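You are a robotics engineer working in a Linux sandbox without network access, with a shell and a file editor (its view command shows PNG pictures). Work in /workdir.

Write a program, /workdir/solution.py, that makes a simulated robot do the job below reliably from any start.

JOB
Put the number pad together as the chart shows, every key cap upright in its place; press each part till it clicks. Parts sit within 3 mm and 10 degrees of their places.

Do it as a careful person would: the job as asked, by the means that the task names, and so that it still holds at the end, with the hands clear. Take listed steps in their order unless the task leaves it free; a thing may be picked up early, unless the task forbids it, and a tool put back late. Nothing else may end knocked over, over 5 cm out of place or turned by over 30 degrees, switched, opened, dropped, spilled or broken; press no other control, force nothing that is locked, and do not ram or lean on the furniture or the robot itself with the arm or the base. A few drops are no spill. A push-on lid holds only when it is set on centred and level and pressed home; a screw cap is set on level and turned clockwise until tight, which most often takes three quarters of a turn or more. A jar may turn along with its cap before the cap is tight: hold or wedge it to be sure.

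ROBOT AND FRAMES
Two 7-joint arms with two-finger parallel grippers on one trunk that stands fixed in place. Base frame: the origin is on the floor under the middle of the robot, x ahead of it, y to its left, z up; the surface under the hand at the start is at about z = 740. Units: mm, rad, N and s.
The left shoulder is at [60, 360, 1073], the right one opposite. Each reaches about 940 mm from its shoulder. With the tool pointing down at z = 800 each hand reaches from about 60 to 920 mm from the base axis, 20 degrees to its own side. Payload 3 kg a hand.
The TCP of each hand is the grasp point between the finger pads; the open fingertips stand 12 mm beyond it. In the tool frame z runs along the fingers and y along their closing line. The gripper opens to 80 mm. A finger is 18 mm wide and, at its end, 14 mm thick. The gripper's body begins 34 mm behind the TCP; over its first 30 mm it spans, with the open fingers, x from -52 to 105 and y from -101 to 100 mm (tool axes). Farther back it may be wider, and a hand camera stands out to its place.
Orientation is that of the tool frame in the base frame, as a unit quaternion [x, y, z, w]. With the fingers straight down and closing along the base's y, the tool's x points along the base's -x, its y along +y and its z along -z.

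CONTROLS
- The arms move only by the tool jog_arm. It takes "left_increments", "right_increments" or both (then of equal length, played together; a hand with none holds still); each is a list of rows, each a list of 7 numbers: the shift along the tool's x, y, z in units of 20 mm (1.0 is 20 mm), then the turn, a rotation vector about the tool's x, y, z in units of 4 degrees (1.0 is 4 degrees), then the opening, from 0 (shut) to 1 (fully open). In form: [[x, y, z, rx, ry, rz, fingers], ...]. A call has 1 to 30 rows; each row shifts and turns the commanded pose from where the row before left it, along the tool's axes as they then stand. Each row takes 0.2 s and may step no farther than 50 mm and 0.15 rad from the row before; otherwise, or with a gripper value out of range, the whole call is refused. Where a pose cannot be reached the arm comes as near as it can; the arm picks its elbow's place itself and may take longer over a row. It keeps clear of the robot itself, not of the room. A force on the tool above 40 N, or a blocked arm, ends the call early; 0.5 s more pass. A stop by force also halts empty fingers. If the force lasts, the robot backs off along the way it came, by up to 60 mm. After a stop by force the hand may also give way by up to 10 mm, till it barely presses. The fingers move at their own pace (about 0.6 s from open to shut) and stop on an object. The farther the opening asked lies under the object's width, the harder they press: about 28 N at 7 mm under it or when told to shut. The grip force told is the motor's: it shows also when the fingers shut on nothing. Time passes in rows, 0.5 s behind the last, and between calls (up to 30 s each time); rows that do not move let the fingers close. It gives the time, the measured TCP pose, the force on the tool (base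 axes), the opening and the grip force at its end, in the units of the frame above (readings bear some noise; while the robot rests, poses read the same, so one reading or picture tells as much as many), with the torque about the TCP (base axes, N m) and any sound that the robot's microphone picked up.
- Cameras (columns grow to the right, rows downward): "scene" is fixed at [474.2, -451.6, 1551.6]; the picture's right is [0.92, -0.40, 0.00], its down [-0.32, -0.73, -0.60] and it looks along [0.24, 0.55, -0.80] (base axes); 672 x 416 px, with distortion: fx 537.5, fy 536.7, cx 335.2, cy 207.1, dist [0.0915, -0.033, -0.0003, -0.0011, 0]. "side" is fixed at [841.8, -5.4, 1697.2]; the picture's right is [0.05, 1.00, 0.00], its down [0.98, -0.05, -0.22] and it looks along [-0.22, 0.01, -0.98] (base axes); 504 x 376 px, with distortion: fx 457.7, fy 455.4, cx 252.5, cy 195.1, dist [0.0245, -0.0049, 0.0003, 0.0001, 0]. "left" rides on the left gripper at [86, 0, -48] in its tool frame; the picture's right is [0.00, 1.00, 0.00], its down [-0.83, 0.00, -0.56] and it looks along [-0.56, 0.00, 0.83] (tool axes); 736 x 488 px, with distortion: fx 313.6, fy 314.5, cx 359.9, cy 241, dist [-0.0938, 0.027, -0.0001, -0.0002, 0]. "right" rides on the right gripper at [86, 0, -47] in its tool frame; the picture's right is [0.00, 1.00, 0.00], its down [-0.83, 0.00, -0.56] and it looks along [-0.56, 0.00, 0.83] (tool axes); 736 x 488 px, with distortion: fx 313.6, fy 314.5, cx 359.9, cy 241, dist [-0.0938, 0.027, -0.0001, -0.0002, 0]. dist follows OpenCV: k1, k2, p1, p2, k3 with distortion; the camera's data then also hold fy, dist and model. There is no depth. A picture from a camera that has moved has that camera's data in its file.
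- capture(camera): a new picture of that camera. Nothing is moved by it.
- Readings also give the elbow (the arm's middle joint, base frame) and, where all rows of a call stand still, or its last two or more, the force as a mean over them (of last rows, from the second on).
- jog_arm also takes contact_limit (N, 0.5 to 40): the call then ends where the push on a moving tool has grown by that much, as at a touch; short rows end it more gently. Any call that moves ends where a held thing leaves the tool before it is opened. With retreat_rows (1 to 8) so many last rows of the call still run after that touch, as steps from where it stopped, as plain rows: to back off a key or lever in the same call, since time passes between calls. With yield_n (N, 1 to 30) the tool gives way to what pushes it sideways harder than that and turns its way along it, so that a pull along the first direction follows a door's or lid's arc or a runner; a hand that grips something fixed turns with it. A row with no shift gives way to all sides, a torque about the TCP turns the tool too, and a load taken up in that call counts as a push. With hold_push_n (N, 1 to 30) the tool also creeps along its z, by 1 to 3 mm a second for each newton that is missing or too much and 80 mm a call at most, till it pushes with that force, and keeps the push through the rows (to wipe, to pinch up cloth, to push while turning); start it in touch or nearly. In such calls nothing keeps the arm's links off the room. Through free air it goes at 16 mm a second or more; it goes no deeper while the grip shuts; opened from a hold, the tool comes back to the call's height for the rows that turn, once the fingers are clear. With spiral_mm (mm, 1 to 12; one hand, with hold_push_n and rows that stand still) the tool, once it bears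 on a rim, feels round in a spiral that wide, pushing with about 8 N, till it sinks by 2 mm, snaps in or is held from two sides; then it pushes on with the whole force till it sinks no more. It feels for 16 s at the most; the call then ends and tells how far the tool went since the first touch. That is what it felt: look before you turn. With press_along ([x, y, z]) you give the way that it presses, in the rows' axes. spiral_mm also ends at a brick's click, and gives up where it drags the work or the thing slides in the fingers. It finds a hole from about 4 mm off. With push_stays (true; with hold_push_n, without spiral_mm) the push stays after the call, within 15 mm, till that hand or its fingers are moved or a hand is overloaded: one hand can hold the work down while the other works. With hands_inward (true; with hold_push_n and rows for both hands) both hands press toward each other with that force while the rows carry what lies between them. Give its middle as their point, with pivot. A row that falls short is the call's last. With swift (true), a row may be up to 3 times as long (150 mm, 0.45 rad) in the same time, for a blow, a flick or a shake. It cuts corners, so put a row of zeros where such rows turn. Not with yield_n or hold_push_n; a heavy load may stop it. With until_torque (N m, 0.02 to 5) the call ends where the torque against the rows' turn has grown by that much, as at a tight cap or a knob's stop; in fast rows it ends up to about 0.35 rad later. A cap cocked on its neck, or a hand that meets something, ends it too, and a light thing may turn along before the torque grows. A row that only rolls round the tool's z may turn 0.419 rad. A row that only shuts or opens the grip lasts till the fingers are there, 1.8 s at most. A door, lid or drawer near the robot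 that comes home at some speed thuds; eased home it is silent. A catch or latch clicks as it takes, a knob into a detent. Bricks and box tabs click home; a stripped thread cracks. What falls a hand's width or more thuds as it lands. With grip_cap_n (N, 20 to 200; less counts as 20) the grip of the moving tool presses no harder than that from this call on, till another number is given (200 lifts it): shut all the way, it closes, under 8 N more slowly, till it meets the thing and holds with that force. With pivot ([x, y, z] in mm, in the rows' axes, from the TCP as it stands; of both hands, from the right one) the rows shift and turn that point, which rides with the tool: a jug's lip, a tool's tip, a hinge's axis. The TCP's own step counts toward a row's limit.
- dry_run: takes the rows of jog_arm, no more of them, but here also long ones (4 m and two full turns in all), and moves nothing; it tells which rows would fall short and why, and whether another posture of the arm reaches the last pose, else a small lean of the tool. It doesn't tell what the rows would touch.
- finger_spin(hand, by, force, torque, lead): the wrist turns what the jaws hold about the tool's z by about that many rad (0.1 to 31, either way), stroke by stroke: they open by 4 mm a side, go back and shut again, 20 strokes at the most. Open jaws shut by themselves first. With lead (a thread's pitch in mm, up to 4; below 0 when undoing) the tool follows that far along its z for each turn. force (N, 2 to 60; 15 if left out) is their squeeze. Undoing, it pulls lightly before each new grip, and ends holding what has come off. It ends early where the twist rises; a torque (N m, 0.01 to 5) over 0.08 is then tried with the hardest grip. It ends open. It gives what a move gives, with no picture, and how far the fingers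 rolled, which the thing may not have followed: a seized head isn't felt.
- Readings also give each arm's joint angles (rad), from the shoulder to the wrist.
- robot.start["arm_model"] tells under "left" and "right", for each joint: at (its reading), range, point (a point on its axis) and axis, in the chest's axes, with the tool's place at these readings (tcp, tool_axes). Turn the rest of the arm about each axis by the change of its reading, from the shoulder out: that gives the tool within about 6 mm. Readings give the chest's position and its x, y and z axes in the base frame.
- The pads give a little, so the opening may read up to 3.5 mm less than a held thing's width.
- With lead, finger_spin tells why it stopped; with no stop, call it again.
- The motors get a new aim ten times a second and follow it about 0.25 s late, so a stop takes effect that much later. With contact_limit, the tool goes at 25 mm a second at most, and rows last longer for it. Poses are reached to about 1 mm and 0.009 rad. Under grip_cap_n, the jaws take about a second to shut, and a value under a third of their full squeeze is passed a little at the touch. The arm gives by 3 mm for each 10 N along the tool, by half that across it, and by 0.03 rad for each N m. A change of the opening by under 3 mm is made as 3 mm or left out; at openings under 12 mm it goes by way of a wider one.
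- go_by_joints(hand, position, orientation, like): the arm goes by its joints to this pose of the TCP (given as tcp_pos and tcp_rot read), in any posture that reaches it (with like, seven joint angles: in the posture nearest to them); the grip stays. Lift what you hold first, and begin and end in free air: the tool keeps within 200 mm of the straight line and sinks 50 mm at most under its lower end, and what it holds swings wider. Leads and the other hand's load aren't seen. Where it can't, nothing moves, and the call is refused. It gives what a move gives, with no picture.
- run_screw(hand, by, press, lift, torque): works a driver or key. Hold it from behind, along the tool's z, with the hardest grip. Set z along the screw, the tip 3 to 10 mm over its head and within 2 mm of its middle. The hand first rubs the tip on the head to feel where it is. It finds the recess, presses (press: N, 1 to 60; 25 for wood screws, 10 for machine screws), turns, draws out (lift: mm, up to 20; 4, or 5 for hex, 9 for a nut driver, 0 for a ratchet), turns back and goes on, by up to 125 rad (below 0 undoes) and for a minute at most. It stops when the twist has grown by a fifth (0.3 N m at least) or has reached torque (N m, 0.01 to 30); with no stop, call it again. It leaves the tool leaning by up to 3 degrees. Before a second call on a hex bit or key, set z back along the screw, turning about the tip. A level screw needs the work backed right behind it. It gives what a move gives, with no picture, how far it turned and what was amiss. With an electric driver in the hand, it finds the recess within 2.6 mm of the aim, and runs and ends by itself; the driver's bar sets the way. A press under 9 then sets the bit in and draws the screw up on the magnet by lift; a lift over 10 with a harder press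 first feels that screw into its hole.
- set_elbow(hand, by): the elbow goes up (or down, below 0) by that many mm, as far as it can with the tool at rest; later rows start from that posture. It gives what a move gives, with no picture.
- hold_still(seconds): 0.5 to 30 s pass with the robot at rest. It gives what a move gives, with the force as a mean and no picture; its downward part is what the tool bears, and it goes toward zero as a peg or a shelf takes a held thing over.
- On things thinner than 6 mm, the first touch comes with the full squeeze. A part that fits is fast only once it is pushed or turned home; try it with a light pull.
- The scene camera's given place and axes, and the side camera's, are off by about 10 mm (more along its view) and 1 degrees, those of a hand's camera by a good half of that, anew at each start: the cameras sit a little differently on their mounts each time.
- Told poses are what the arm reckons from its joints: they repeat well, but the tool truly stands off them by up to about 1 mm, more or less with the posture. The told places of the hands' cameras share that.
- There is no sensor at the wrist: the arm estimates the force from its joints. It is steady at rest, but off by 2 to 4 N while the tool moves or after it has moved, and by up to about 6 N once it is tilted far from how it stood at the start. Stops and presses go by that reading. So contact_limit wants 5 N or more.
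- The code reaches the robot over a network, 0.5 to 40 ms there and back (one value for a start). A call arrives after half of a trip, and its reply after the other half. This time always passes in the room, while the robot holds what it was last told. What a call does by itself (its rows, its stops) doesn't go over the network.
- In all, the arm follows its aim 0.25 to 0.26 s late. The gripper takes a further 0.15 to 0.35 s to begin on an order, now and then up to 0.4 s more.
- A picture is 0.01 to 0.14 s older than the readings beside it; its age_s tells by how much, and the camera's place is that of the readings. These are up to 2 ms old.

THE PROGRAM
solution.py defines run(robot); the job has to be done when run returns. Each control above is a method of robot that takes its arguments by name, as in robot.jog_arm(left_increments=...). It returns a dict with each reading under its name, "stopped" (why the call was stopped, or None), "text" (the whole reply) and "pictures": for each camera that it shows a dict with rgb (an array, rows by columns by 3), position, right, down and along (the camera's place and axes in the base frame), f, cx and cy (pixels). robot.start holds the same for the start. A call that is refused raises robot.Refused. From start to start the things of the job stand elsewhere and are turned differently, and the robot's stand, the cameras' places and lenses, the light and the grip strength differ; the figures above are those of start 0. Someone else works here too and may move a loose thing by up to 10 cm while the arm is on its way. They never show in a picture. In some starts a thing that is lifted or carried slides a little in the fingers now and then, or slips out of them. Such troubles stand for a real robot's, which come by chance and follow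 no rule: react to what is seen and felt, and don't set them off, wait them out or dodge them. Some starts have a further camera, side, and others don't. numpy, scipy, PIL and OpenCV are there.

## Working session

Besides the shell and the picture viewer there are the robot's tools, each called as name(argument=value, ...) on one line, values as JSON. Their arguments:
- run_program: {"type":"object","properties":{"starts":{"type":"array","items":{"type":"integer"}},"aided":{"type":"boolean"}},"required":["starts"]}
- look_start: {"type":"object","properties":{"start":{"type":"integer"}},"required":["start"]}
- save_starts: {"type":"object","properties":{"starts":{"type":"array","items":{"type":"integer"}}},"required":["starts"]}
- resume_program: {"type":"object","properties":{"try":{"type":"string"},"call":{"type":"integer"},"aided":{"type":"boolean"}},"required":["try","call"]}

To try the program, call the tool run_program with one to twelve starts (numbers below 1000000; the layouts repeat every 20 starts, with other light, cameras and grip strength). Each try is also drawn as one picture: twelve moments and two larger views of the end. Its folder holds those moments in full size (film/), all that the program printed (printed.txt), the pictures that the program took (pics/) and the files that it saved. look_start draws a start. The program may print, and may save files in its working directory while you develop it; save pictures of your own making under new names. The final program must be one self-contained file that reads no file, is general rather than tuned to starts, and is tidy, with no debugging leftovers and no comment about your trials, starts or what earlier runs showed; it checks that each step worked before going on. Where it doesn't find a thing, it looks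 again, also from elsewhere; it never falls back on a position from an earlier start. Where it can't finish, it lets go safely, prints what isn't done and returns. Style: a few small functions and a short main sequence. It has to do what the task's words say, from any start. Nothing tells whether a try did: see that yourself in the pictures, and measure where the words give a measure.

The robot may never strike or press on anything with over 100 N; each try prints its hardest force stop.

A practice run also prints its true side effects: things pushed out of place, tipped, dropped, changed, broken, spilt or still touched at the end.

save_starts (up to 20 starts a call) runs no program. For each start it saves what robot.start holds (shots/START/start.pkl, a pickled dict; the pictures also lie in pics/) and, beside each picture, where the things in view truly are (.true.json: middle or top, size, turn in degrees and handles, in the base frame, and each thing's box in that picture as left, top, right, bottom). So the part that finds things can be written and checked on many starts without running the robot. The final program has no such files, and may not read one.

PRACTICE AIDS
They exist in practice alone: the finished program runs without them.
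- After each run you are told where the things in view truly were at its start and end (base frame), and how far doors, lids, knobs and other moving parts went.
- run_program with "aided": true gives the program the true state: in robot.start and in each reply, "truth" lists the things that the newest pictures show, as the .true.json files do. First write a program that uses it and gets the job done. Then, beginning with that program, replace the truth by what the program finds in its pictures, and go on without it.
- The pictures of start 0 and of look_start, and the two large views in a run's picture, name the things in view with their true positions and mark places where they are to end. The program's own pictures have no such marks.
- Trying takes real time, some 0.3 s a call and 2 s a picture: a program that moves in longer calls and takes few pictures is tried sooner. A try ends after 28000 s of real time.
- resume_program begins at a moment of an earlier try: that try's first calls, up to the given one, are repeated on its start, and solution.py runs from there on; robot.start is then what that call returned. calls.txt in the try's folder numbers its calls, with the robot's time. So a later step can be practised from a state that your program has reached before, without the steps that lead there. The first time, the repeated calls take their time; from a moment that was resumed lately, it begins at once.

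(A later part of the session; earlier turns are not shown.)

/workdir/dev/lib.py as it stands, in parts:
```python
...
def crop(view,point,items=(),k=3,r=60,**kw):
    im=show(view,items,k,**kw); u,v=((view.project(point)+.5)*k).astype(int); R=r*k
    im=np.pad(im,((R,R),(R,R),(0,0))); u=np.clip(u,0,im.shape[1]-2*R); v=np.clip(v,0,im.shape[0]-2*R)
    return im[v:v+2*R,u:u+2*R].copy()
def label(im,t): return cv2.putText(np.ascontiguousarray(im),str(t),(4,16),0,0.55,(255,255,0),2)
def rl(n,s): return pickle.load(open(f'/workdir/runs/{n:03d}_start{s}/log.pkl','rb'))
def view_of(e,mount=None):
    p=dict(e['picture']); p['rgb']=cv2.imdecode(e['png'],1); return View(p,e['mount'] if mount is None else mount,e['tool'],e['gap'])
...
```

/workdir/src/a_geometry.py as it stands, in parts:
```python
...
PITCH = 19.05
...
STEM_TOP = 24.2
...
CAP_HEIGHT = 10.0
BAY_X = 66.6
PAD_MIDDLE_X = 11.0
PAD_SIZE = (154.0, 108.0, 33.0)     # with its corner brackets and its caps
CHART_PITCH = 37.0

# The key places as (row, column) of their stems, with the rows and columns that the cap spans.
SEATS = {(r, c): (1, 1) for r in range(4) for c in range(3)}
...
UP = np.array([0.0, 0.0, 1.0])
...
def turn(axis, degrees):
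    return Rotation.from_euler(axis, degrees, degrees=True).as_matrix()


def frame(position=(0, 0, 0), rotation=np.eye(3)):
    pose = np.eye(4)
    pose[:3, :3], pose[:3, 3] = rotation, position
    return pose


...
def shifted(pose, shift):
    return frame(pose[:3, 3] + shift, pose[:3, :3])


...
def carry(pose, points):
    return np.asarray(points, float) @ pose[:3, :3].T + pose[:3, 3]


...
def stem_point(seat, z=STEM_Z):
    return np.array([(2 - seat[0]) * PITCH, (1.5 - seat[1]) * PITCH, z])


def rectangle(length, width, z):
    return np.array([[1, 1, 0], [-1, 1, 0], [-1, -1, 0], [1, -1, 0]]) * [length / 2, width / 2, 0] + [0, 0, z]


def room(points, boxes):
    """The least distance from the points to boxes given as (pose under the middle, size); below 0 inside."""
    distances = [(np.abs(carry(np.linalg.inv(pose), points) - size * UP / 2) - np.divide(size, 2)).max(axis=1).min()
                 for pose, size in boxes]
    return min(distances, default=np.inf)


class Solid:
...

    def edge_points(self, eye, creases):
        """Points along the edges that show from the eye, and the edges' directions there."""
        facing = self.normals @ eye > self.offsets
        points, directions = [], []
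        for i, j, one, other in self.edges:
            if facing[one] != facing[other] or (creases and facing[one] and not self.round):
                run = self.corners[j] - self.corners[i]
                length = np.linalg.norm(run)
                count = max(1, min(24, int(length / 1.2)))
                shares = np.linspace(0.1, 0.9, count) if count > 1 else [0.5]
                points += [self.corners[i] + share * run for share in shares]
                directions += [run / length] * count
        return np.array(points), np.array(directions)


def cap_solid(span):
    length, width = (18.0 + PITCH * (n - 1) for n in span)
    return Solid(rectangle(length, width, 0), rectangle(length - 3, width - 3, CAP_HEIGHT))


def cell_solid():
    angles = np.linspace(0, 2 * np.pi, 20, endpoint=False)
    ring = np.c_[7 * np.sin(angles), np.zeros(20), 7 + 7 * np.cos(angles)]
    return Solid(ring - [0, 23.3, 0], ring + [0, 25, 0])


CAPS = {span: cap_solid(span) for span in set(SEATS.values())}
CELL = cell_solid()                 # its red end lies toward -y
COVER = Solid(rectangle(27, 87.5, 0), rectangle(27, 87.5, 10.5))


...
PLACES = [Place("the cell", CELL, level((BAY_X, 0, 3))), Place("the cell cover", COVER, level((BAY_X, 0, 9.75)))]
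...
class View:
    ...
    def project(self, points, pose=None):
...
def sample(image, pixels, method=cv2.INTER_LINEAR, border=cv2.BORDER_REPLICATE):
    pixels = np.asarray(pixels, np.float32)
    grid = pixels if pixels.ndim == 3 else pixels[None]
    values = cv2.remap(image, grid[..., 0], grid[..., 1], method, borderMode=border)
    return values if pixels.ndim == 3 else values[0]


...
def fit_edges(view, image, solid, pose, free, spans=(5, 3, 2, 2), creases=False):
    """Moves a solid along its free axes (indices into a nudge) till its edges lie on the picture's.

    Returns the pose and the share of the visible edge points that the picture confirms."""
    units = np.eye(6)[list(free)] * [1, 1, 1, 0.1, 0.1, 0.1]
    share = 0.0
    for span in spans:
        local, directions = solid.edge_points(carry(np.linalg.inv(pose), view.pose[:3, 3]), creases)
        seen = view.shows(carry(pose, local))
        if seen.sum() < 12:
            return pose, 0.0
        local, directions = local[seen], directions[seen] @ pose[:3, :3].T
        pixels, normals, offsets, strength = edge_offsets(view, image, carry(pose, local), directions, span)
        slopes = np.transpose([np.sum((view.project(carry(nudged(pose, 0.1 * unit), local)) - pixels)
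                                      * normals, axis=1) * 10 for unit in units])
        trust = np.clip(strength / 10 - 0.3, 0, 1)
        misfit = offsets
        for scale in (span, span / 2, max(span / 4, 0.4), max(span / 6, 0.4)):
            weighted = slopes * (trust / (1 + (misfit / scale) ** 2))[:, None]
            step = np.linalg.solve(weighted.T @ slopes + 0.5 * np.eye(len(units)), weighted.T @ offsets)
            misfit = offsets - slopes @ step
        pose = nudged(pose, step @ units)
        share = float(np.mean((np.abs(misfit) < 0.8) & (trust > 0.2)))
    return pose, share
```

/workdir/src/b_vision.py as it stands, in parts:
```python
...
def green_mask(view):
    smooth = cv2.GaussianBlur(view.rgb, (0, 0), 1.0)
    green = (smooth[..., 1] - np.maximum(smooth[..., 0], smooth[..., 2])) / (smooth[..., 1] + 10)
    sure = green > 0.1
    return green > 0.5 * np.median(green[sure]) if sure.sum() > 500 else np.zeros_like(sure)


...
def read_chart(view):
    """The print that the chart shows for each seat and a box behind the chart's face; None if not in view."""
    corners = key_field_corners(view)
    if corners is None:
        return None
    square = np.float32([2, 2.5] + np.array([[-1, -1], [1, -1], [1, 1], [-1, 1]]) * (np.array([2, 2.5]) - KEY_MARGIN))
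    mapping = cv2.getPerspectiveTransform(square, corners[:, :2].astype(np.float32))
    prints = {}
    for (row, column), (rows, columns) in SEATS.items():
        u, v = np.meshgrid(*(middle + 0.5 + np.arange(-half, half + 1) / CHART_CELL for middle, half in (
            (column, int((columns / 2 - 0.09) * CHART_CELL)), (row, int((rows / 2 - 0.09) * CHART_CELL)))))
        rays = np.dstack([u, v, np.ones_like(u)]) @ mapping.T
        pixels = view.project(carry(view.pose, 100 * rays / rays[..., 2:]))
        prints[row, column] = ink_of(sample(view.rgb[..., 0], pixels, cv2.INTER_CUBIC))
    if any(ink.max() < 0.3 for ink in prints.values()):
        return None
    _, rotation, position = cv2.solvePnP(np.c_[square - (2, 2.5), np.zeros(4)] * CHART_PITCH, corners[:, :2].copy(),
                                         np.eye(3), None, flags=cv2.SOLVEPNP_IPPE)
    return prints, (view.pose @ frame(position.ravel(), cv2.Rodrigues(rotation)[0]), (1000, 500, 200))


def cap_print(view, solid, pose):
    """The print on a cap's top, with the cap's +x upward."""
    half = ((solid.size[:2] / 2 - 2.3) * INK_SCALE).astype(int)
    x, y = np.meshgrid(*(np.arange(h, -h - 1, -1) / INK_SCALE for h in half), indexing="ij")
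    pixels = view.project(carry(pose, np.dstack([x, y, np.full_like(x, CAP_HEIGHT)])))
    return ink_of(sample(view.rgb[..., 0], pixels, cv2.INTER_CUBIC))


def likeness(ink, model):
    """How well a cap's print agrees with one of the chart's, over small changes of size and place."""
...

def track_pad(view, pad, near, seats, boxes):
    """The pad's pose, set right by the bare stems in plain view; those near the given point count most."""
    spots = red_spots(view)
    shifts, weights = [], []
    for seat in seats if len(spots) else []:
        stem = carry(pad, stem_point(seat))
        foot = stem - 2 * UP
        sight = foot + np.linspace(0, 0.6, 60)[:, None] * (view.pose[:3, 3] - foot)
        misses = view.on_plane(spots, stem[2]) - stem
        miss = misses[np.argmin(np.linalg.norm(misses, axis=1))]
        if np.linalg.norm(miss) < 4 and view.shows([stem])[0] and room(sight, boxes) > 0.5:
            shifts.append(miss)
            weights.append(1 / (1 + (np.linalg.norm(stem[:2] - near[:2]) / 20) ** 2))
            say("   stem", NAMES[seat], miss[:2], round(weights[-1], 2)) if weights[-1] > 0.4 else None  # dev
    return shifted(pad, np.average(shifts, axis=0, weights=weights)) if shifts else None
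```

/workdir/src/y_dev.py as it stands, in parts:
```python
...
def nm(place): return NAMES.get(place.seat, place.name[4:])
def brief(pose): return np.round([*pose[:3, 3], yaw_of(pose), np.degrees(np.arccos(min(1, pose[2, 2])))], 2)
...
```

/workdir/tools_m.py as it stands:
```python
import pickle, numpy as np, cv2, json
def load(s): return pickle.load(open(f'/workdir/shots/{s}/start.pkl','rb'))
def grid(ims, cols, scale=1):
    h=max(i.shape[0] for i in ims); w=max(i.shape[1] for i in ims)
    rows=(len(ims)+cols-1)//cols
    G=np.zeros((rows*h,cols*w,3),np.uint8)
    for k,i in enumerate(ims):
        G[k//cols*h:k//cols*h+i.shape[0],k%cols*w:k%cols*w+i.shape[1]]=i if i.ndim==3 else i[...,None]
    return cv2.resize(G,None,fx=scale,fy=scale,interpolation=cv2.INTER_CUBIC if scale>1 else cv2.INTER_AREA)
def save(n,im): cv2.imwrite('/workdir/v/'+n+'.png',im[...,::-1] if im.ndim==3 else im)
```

View /workdir/v/a.png

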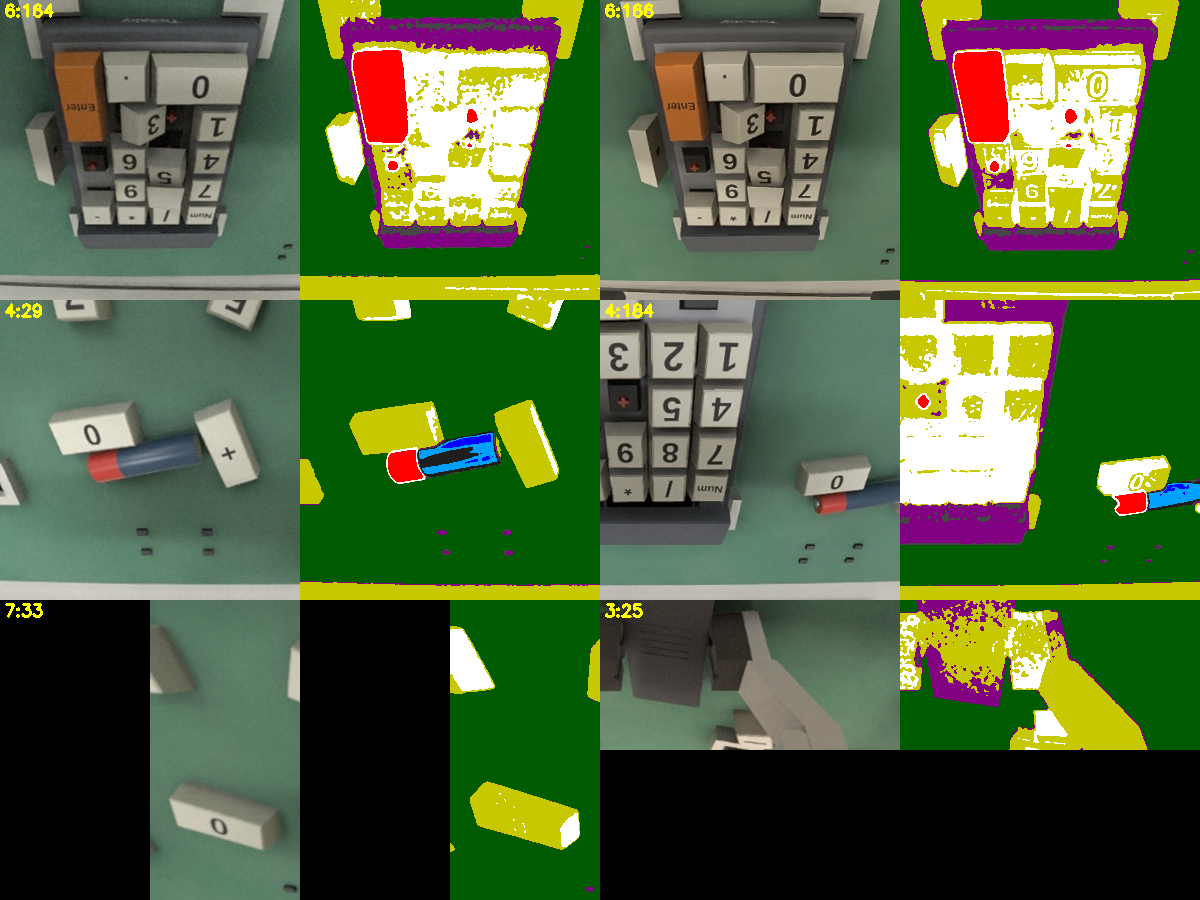

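```bash
cd /workdir; mkdir -p bak; cp -r src bak/src_019; python - <<'E'
import re
p='src/a_geometry.py'; s=open(p).read()
a=s.index('def room(points, boxes):'); b=s.index('    def edge_points(self')
s=s[:a]+'''def inverse(pose):
    return np.linalg.inv(pose)


class Solid:
    """A convex body, spanned by two rings of corners. A part's frame lies under its middle."""

    def __init__(self, first, second, colour):
        n = len(first)
        self.colour = colour
        self.corners = np.vstack([first, second])
        self.size = np.ptp(self.corners, axis=0)
        self.middle = self.corners.mean(axis=0)
        self.round = n > 4
        faces = [[i, (i + 1) % n, n + i] for i in range(n)] + [[0, 1, 2], [n, n + 1, n + 2]]
        a, b, c = (self.corners[k] for k in np.transpose(faces))
        normals = np.cross(b - a, c - a)
        normals *= np.sign(np.sum(normals * (a - self.middle), axis=1))[:, None]
        self.normals = normals / np.linalg.norm(normals, axis=1)[:, None]
        self.offsets = np.sum(self.normals * a, axis=1)
        # Each edge as its two corners and its two faces; the last two faces are those of the rings.
        self.edges = np.array([edge for i in range(n) for edge in (
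            (i, (i + 1) % n, i, n), (n + i, n + (i + 1) % n, i, n + 1), (i, n + i, i, (i - 1) % n))])

'''+s[b:]
s=s.replace('''def cap_solid(span):
    length, width = (18.0 + PITCH * (n - 1) for n in span)
    return Solid(rectangle(length, width, 0), rectangle(length - 3, width - 3, CAP_HEIGHT))
''','''class World:
    """Solids at known poses."""

    def __init__(self, things):
        self.things = things
        self.normals = np.vstack([solid.normals @ pose[:3, :3].T for solid, pose in things])
        self.offsets = np.hstack([solid.offsets + solid.normals @ (pose[:3, 3] @ pose[:3, :3]) for solid, pose in things])
        self.firsts = np.cumsum([0] + [len(solid.normals) for solid, _ in things[:-1]])

    def room(self, points):
        """The least distance from a set of points (or from each of many sets) to the solids; below 0 inside."""
        beyond = np.asarray(points) @ self.normals.T - self.offsets
        return np.maximum.reduceat(beyond, self.firsts, axis=-1).min(axis=(-1, -2))


def block(x, y, length, width, top, bottom=0.0, colour=DARK):
    return Solid(*(rectangle(length, width, z) + [x, y, 0] for z in (bottom, top)), colour)


def pad_blocks():
    """The bare pad: body, bay, switches with their stems, and the brackets round its corners."""
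    blocks = [block(-1, 0, 108, 90, 14.3), block(BAY_X, 0, 27, 90, 3)]
    for side in (1, -1):
        blocks += [block(BAY_X + 10.2 * side, 0, 6.5, 90, 8.5), block(BAY_X, 33.2 * side, 21, 15.5, 15)]
        for end in (1, -1):
            blocks += [block(12 + 72.5 * end, 41 * side, 7, 25, 7, colour=LIGHT),
                       block(12 + 63.5 * end, 50 * side, 25, 7, 7, colour=LIGHT)]
    for seat in SEATS:
        blocks += [block(*stem_point(seat)[:2], size, size, top) for size, top in ((14, 19.5), (4, STEM_TOP))]
    return blocks


def cap_solid(span):
    length, width = (18.0 + PITCH * (n - 1) for n in span)
    return Solid(rectangle(length, width, 0), rectangle(length - 3, width - 3, CAP_HEIGHT), LIGHT)
''')
s=s.replace("ring + [0, 25, 0])","ring + [0, 25, 0], BLUE)")
s=s.replace("COVER = Solid(rectangle(27, 87.5, 0), rectangle(27, 87.5, 10.5))\n","""COVER = block(0, 0, 27, 87.5, 10.5)
PAD_BLOCKS = pad_blocks()
CHART = block(0, 0, 1000, 500, 200, colour=LIGHT)       # lies behind the chart's face
TABLE = block(0, 0, 1000, 1600, -MAT_THICK, -50, LIGHT)
""")
s=s.replace('''PAD_MIDDLE_X = 11.0
PAD_SIZE = (154.0, 108.0, 33.0)     # with its corner brackets and its caps
''','''MAT_THICK = 10.0
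''')
s=s.replace("CHART_PITCH = 37.0\n","CHART_PITCH = 37.0\nLIGHT, DARK, BLUE, GREEN = range(4)\n")
s=s.replace("np.linalg.inv(pose), view.pose","inverse(pose), view.pose")
open(p,'w').write(s)

p='src/b_vision.py'; s=open(p).read()
s=s.replace("and a box behind the chart's face;","and the pose of the chart's face;")
s=s.replace("return prints, (view.pose @ frame(position.ravel(), cv2.Rodrigues(rotation)[0]), (1000, 500, 200))","return prints, view.pose @ frame(position.ravel(), cv2.Rodrigues(rotation)[0])")
s=s.replace("def track_pad(view, pad, near, seats, boxes):","def track_pad(view, pad, near, seats, hiding):").replace("room(sight, boxes) > 0.5","hiding.room(sight) > 0.5")
open(p,'w').write(s)
E
cat > src/b_wstray.py <<'E'


# ---------------------------------------------------------------- finding a part in any pose

GRID, GRID_MM = 460, 0.4        # cells across the surroundings of a spot, and their size
WINDOW = 66.0                   # how far from the spot a part is looked for


class Outlook:
    """What an eye should see of the world round a spot, drawn on the level plane through the spot."""

    def __init__(self, eye, spot, world):
        self.eye, self.spot = eye, spot
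        steps = (np.arange(GRID) - GRID / 2) * GRID_MM
        self.points = spot + np.dstack([*np.meshgrid(steps, steps), np.zeros((GRID, GRID))])
        self.height = np.full((GRID, GRID), -np.inf, np.float32)
        self.colour = np.full((GRID, GRID), LIGHT)
        for solid, pose in world.things:
            self.draw(solid, pose)

    def draw(self, solid, pose):
        corners = carry(pose, solid.corners)
        cells = self.cells(corners) if corners[:, 2].max() < self.eye[2] else np.array([0, GRID * (1 + 1j)])
        box = tuple(slice(*np.clip([side.min(), side.max() + 2], 0, GRID).astype(int)) for side in (cells.imag, cells.real))
        slopes = (self.points[box] - self.eye) @ pose[:3, :3] @ solid.normals.T + 1e-9
        shares = (solid.offsets - solid.normals @ carry(inverse(pose), self.eye)) / slopes
        enter = np.where(slopes < 0, shares, 0).max(axis=2)
        z = self.eye[2] + enter * (self.spot[2] - self.eye[2])
        hit = (enter < np.where(slopes > 0, shares, np.inf).min(axis=2)) & (z > self.height[box])
        self.height[box][hit], self.colour[box][hit] = z[hit], solid.colour

    def cells(self, points):
        """Where the eye sees points on the plane, as column + 1j * row."""
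        rays = points - self.eye
        flat = (self.eye - self.spot)[:2] + rays[..., :2] * (self.spot[2] - self.eye[2]) / rays[..., 2:]
        return (flat @ [1, 1j] / GRID_MM + (GRID + 1) / 2 * (1 + 1j)).astype(np.complex64)


def cell_index(cells):
    row, column = (np.clip(part, 0, GRID - 1).astype(np.int32) for part in (cells.imag, cells.real))
    return row * GRID + column


def blurred(image, mm):
    return cv2.GaussianBlur(image, (0, 0), mm / GRID_MM)


class Evidence(Outlook):
    """An outlook with what a picture truly shows there: its edges, and how far it has each part's colour."""

    def __init__(self, view, spot, world):
        super().__init__(view.pose[:3, 3], spot, world)
        pixels = view.project(self.points)
        self.height[sample(view.clear, pixels, cv2.INTER_NEAREST, cv2.BORDER_CONSTANT) == 0] = np.inf
        self.height[[0, -1]] = self.height[:, [0, -1]] = np.inf
        smooth, green = cv2.GaussianBlur(view.rgb, (0, 0), 0.7) + 4, green_mask(view)
        shades = np.log(sample(smooth / (np.median(smooth[green], axis=0) if green.any() else 90), pixels))
        green = sample(green.astype(np.float32), pixels) > 0.5

        # An edge's direction is kept as a doubled angle, so that both of its senses count alike.
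        rises = cv2.Sobel(shades, cv2.CV_32F, 1, 0) + 1j * cv2.Sobel(shades, cv2.CV_32F, 0, 1)
        edges = -np.sum(rises ** 2, axis=2)
        edges /= np.abs(edges) + 0.12
        self.rough = np.abs(edges)
        self.edges = [sum(unit * (blurred(part, mm) - 0.7 * blurred(part, 3.5 * mm)) * gain
                          for unit, part in ((1, edges.real.copy()), (1j, edges.imag.copy())))
                      for mm, gain in ((1.2, 2.2), (0.45, 1.5))]

        brightness, warmth = shades[..., 0], shades[..., 0] - shades[..., 2]
        looks = {LIGHT: np.minimum((brightness - 0.1) / 0.35, (warmth - 0.17) / 0.08),
                 DARK: np.minimum((0.4 - brightness) / 0.25, (warmth + 0.1) / 0.1),
                 BLUE: np.maximum((0.02 - warmth) / 0.1, (warmth - 0.6) / 0.3)}
        self.looks = {}
        for colour, look in looks.items():
            look = np.where(green, -1, np.clip(look, -1, 1))
            foreseen = cv2.dilate((self.colour == colour).astype(np.uint8), np.ones((5, 5), np.uint8)) > 0
            self.looks[colour] = np.where(foreseen, np.minimum(look, 0.3), look) - 0.7 * self.rough


class Trials:
    """Judges many poses of a solid at once. Poses are given as rotations and places of its middle."""

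    def __init__(self, solid, pictures, relief):
        self.solid, self.pictures, self.relief = solid, pictures, relief
        self.floor = cv2.erode(relief.height, np.ones((7, 7), np.uint8))
        self.prop = cv2.dilate(relief.height, np.ones((9, 9), np.uint8))

        # Points along the edges and, a little inward, on the faces, each as a mix of the corners.
        corners = np.eye(len(solid.corners))
        shares = np.linspace(0.12, 0.88, 3 if solid.round else 5)[:, None]
        along = corners[solid.edges[:, :1]] * (1 - shares) + corners[solid.edges[:, 1:2]] * shares
        members = np.abs(solid.normals @ solid.corners.T - solid.offsets[:, None]) < 1e-6
        middles = members / members.sum(axis=1)[:, None]
        inward = 0.76 * along[:, None, ::2] + 0.24 * middles[solid.edges[:, 2:]][:, :, None]
        self.along, self.inward = (mix.reshape(-1, len(corners)).T.astype(np.float32) for mix in (along, inward))
        self.skin = np.hstack([self.along, self.inward, middles.T.astype(np.float32)])

    def corners(self, rotations, places):
        return (self.solid.corners - self.solid.middle) @ rotations.transpose(0, 2, 1) + places[:, None]

    def grounded(self, rotations, places):
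        """The places, raised or lowered so that the solid neither floats nor sinks into anything."""
        corners = self.corners(rotations, places)
        under, z = cell_index(self.relief.cells(corners) @ self.skin), corners[..., 2] @ self.skin
        least, most = ((ground.take(under) - z).max(axis=1) for ground in (self.floor, self.prop))
        return places + np.clip(0, least - 2.5, most + 1.5)[:, None] * UP

    def scores(self, rotations, places, fine):
        solid, shape = self.solid, (len(places), len(self.solid.edges))
        corners = self.corners(rotations, places)
        edge_z, face_z = (corners[..., 2].astype(np.float32) @ mix + 1.5 for mix in (self.along, self.inward))
        sums = np.zeros((4, len(places)))
        for picture in self.pictures:
            eye = ((picture.eye - places)[:, None] @ rotations)[:, 0] + solid.middle
            facing = ((eye @ solid.normals.T - solid.offsets) / np.linalg.norm(eye, axis=1)[:, None])[:, solid.edges[:, 2:]]
            cells = picture.cells(corners)
            runs = cells[:, solid.edges[:, 1]] - cells[:, solid.edges[:, 0]]
            lengths = np.abs(runs) + 1e-6
            at = cell_index(cells @ self.along)
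            edges = (picture.edges[fine].take(at) * (picture.height.take(at) < edge_z)).reshape(*shape, -1).mean(axis=2)
            edge_weights = lengths * np.array([0, 1, 0 if solid.round else 0.6])[(facing > 0).sum(axis=2)]
            at = cell_index(cells @ self.inward)
            looks = picture.looks[solid.colour].take(at) * (picture.height.take(at) < face_z)
            face_weights = lengths[..., None] * np.maximum(facing, 0)
            sums += [np.sum(edge_weights * (edges * np.conj(runs / lengths) ** 2).real, axis=1), edge_weights.sum(axis=1),
                     np.sum(face_weights * looks.reshape(*shape, 2, -1).mean(axis=3), axis=(1, 2)), face_weights.sum(axis=(1, 2))]
        return sums[0] / sums[1] + 0.5 * sums[2] / sums[3]

    def judge(self, rotations, places, fine=False):
        """The grounded places and the score of each pose."""
        batches = [slice(first, first + 1000) for first in range(0, len(places), 1000)]
        places = np.vstack([self.grounded(rotations[batch], places[batch]) for batch in batches])
        return places, np.hstack([self.scores(rotations[batch], places[batch], fine) for batch in batches])


def resting_rotations(solid):
    """The solid on each face that it can rest on, in steps of yaw."""
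    rests = [np.eye(3)] if solid.round else [turn(axis, degrees) for axis, degrees in (
        ("x", 0), ("x", 180), ("x", 98), ("y", 98))]
    return np.array([turn("z", yaw) @ rest for rest in rests for yaw in range(0, 360, 6)])


def locate(solid, pictures, relief):
    """The pose near the spot that the pictures bear out best, and its score.

    Poses are drawn at random, resting or tilted; the best are then shaken, less and less."""
    trials, random = Trials(solid, pictures, relief), np.random.default_rng(0)
    count = 20000 if solid.round else 60000
    rotations = random.choice(resting_rotations(solid), count)
    tilts = random.normal(size=(count, 3)) * random.choice([0, 0.4], (count, 1))
    rotations = Rotation.from_rotvec(tilts).as_matrix() @ rotations
    places = relief.spot + np.c_[random.uniform(-WINDOW, WINDOW, (count, 2)), np.full(count, -100)]
    places, scores = trials.judge(rotations, places + [0, 0, 0])
    flips = np.array([np.eye(3)] * 12 + [turn(axis, degrees) for axis in "xyz" for degrees in (90, 180, 270)])
    for keep, shake in ((600, 3.0), (300, 2.5), (150, 2.0), (80, 1.4), (40, 1.0), (20, 0.6), (10, 0.35), (4, 0.2)):
        best = np.argsort(-scores)[:keep]
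        rotations, places, tries = rotations[best], places[best], min(3000 // keep, 200)
        for _ in range(3):
            steps = random.normal(size=(keep, tries, 6)) * shake * random.uniform(0.2, 1, (keep, tries, 1))
            turned = rotations[:, None] @ random.choice(flips, (keep, tries))
            steps[:, 0], turned[:, 0] = 0, rotations
            turned = Rotation.from_rotvec(steps[..., 3:].reshape(-1, 3) * 2 / solid.size.max()).as_matrix() @ turned.reshape(-1, 3, 3)
            moved, scores = trials.judge(turned, (places[:, None] + steps[..., :3]).reshape(-1, 3), shake < 1.2)
            best = scores.reshape(keep, tries).argmax(axis=1) + tries * np.arange(keep)
            rotations, places, scores = turned[best], moved[best], scores[best]
    best = np.argmax(scores)
    return frame(places[best] - rotations[best] @ solid.middle, rotations[best]), float(scores[best])
E
cd dev; cat > t19.py <<'E'
from lib import *
def world_of(pad,filled,extra=()):
    return World([(TABLE,pad),(block(19,0,270,590,0,-10,GREEN),pad),*[(b,pad) for b in PAD_BLOCKS],*[(p.solid,pad@p.pose) for p in PLACES if nm(p) in filled],*extra])
ALL=[nm(p) for p in PLACES]
def test(name,r,s,idx,spot,filled,solids):
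    L=rl(r,s); pad=L[idx[0]]['pad']; vs=[]
    for i in idx:
        v=view_of(L[i]); v.pose=pad@inverse(L[i]['pad'])@v.pose; vs.append(v)
    spot=carry(pad,spot); extra=[]; ims=[]
    for solid in solids:
        t=time.time(); w=world_of(pad,filled,extra)
        pics=[Evidence(v,spot,w) for v in vs]; rel=Outlook(spot+1e5*UP,spot,w); t1=time.time()
        pose,sc=locate(solid,pics,rel)
        print(name,brief(inverse(pad)@pose),round(sc,3),'t',round(t1-t,1),round(time.time()-t1,1))
        extra.append((solid,pose))
        ims+=[label(crop(v,carry(pose,solid.middle),[(solid,pose)],k=2,r=55),f'{name} {sc:.2f}') for v in vs[:3]]
    return ims
if __name__=='__main__':
    ims=test('6fin',17,6,[164,165,166,167],(0,-20,10),[n for n in ALL if n not in('3','5','+','8','2','cell')],[CAPS[2,1]]+[CAPS[1,1]]*5)
    ims+=test('cell',17,4,[29,30,37,38,45,46],(70,135,5),[],[CELL,CAPS[2,1],CAPS[2,1],CELL])
    save('a',grid(ims,6))
E
python t19.py
```

```text
6fin [  8.12 -51.11   8.92 178.14  96.72] 0.671 t 0.8 1.3
6fin [17.22  8.13 28.76 91.72 47.73] 0.978 t 0.7 1.3
6fin [-18.23  -5.84  19.55  83.06  39.87] 0.894 t 0.7 1.3
6fin [ -0.51   7.27  30.2  -85.87  32.52] 0.609 t 0.7 1.3
6fin [ -63.31  -76.33   11.58 -141.23  169.37] 0.605 t 0.7 1.3
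6fin [18.18  6.88 36.61 91.46  8.72] 0.512 t 0.7 1.2
cell [ 56.   122.13   5.97 164.17  84.78] 0.595 t 0.8 4.7
cell [ 58.61 159.65   0.66  20.56   1.4 ] 0.716 t 0.8 1.9
cell [ 49.98 102.7    0.27 -83.03   1.55] 0.596 t 0.8 1.9
cell [ 62.61 126.13  24.86   9.75 162.12] 0.086 t 0.8 4.9
```

View /workdir/v/a.png

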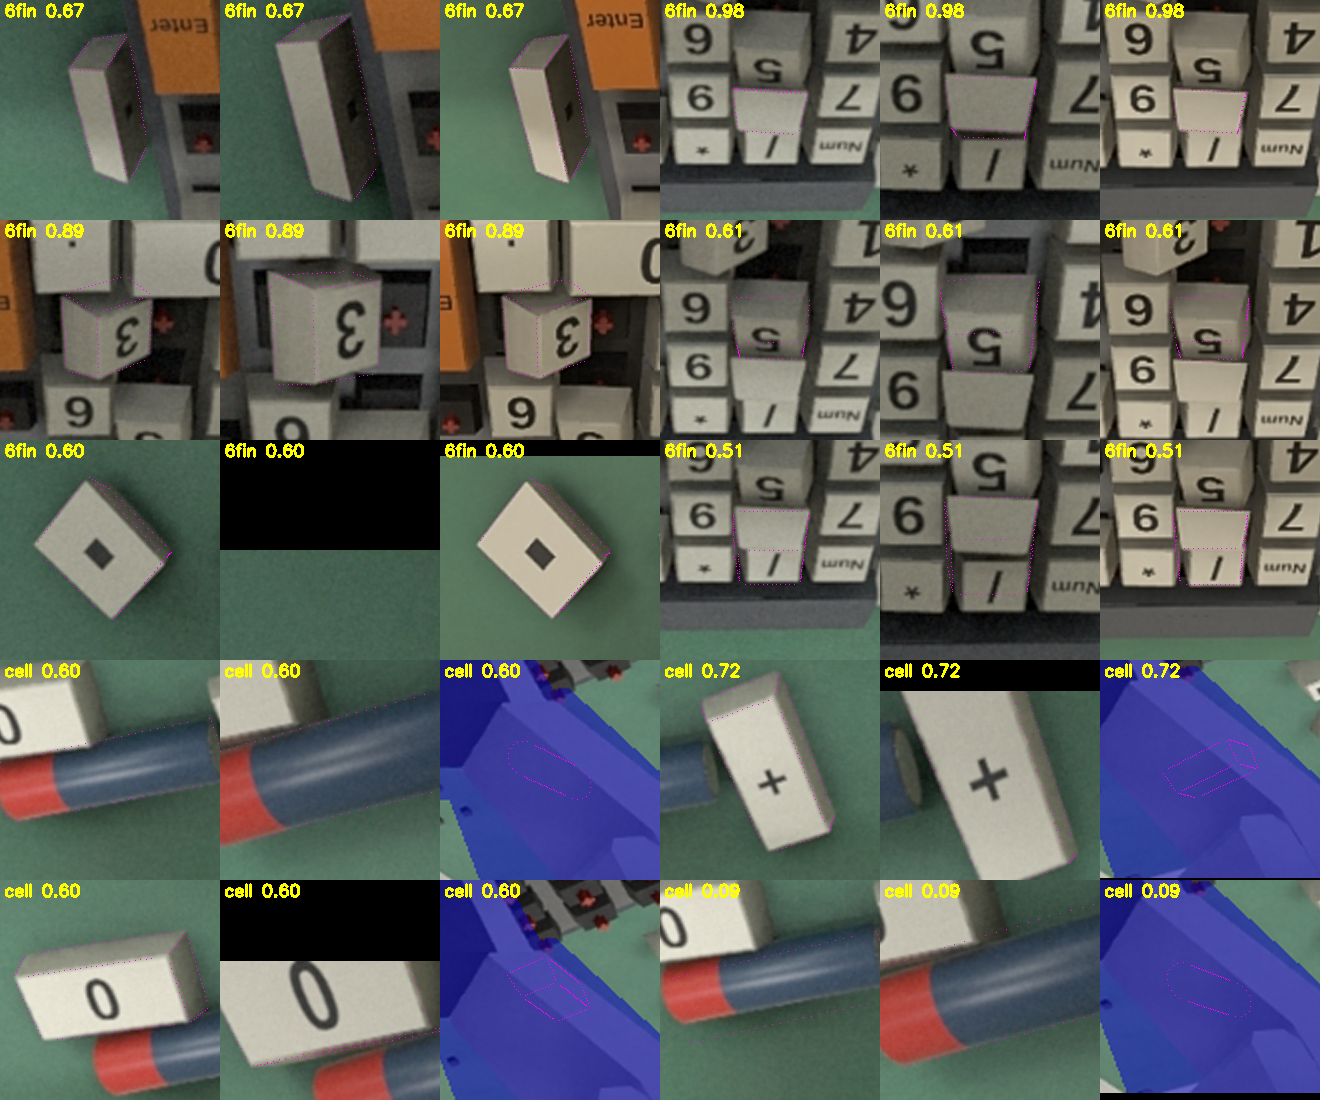

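```bash
cd /workdir; ls src; cd dev; cat > t20.py <<'E'
from lib import *
# landing check statistics on logged pictures
def prints_of(L):
    for e in L:
        if e['tag']=='chart':
            c=read_chart(view_of(e))
            if c: return c[0]
P={nm(p):p for p in PLACES}
for s in (1,3,4,5,6,7):
    L=rl(17,s); pr=prints_of(L); out=[]
    for i,e in enumerate(L):
        if e['tag']=='landed' and 'place' in e:
            v=view_of(e); p=P[e['place']]; home=e['expected']
            if p.seat:
                seen,sh=fit_edges(v,v.rgb,p.solid,shifted(home,1*UP),(0,1,5),(5,3,2),True)
                lk=likeness(cap_print(v,p.solid,seen),pr[p.seat])
            else:
                seen,sh=fit_edges(v,v.rgb,p.solid,shifted(home,(4 if p.solid is CELL else 0.5)*UP),(0,1,5),(5,3,2),True); lk=0
            d=brief(inverse(home)@seen)
            out.append(f"{e['place']}:{d[0]:.1f},{d[1]:.1f},{d[3]:.0f}d s{sh:.2f} l{lk:.2f}")
    print(s,' | '.join(out))
E
python t20.py
```

```text
a_geometry.py
b_vision.py
b_wstray.py
c_arm.py
d_setup.py
e_bench.py
f_handling.py
y_dev.py
z_run.py
1 cell:0.2,-0.8,1d s0.53 l0.00 | cell cover:-0.3,-0.4,-0d s0.82 l0.00
3 cell cover:-0.2,-0.5,-0d s0.89 l0.00 | -:-1.3,0.4,0d s0.88 l0.97 | Num:-0.3,-0.2,0d s0.90 l0.93 | *:-0.0,1.2,1d s0.70 l0.95 | /:0.1,-0.2,1d s0.58 l0.99 | 9:-1.3,-0.1,-1d s0.92 l0.98 | 7:-1.3,-0.3,1d s0.87 l0.97 | 4:-1.7,0.1,1d s0.90 l0.96 | 0:-1.7,0.3,0d s0.96 l0.98 | .:-0.1,-1.4,-1d s0.80 l0.99 | 1:-1.7,0.0,2d s0.62 l0.98 | 3:-1.1,0.2,2d s0.70 l0.99 | Ent:-0.1,-1.8,-0d s0.97 l0.92 | 5:-0.1,1.8,1d s0.61 l0.96 | +:-1.3,0.0,0d s0.74 l0.97 | 8:-1.9,0.2,-0d s0.52 l0.98 | 6:-1.8,0.1,-0d s0.63 l0.97 | 2:0.2,-1.8,-0d s0.61 l0.99
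4 cell cover:-1.9,0.8,-2d s0.33 l0.00 | -:-2.7,-1.2,3d s0.89 l0.99 | Num:-1.7,0.3,-2d s0.91 l0.97 | *:1.0,1.5,0d s0.77 l0.96 | /:0.2,-2.2,-0d s0.58 l0.98 | 9:-1.6,0.0,-1d s0.85 l0.98 | 7:-1.3,0.3,-0d s0.83 l0.98 | 4:-1.3,0.4,1d s0.87 l0.98 | .:-0.1,-1.1,-0d s0.84 l0.98 | 1:-0.9,0.3,0d s0.78 l0.99 | 3:-1.0,0.3,-1d s0.58 l0.98 | Ent:-0.1,-1.5,-0d s0.95 l0.95 | 5:0.2,0.9,-0d s0.58 l0.97 | 8:-1.5,0.3,-0d s0.69 l0.99 | 2:0.4,-1.4,1d s0.61 l0.99
5 cell:-0.7,-0.4,1d s0.56 l0.00 | cell cover:0.2,-0.8,-0d s0.82 l0.00 | -:-1.0,-0.4,-0d s0.88 l0.98 | Num:-1.0,0.3,-1d s0.90 l0.95 | *:0.3,1.4,0d s0.89 l0.96 | /:0.6,-2.1,0d s0.61 l0.99 | 9:-0.9,0.2,-0d s0.86 l0.99 | 7:-1.7,0.6,-0d s0.89 l0.98 | 0:-0.9,0.2,-1d s0.88 l0.98 | .:0.0,-1.7,0d s0.77 l0.99 | 1:2.0,0.3,-0d s0.59 l0.49 | 3:-1.4,-0.1,1d s0.67 l0.99 | Ent:0.1,-1.6,-0d s0.79 l0.94 | 5:-0.1,1.5,0d s0.84 l0.97 | +:-1.7,0.0,0d s0.72 l0.98 | 8:-1.7,0.1,-1d s0.62 l0.98 | 6:-2.1,-0.5,0d s0.71 l0.98 | 2:-0.5,-1.8,-1d s0.64 l0.99
6 cell cover:1.3,0.9,-1d s0.38 l0.00 | -:-0.9,-0.3,-0d s0.82 l0.98 | Num:-1.2,0.3,-0d s0.79 l0.97 | *:1.2,1.6,-1d s0.74 l0.97 | /:-0.1,-1.2,-1d s0.66 l0.97 | 9:-1.2,-0.2,-0d s0.85 l0.98 | 7:-1.0,-0.2,0d s0.86 l0.99 | 4:-1.0,0.3,1d s0.78 l0.97 | 0:-1.2,0.6,0d s0.96 l0.98 | .:0.1,-1.2,1d s0.85 l0.99 | 1:-1.9,-0.2,-0d s0.70 l0.99 | 3:-0.7,-0.5,-5d s0.46 l0.01 | Ent:0.4,-1.4,-0d s0.94 l0.92 | 5:-0.1,0.0,-4d s0.32 l0.42 | +:1.9,2.0,-2d s0.59 l0.38 | 8:-1.1,0.5,-4d s0.52 l0.18 | 6:-1.8,0.3,-0d s0.63 l0.99
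7 cell:-0.4,-1.8,2d s0.37 l0.00 | cell cover:1.8,0.0,-1d s0.28 l0.00 | -:-1.3,0.1,1d s0.89 l0.95 | Num:-1.1,-0.1,2d s0.88 l0.94 | *:1.1,0.8,0d s0.66 l0.95 | /:0.3,-1.3,-1d s0.50 l0.98 | 9:-1.7,-0.5,-1d s0.85 l0.97 | 7:-1.4,0.3,0d s0.78 l0.97 | 4:-1.1,-0.0,1d s0.86 l0.98 | 0:-1.5,0.3,-0d s0.96 l0.97 | .:0.4,-1.0,0d s0.77 l0.98 | 1:1.4,0.2,-1d s0.67 l0.57 | 3:-1.3,0.2,1d s0.67 l0.98 | Ent:-0.6,-1.1,0d s0.85 l0.95 | 5:-0.2,1.7,0d s0.69 l0.97 | +:1.9,-0.2,-2d s0.44 l0.31 | 8:-1.7,0.1,0d s0.83 l0.98 | 6:-1.5,-0.0,0d s0.66 l0.98 | 2:0.7,-2.0,-1d s0.76 l0.98
```

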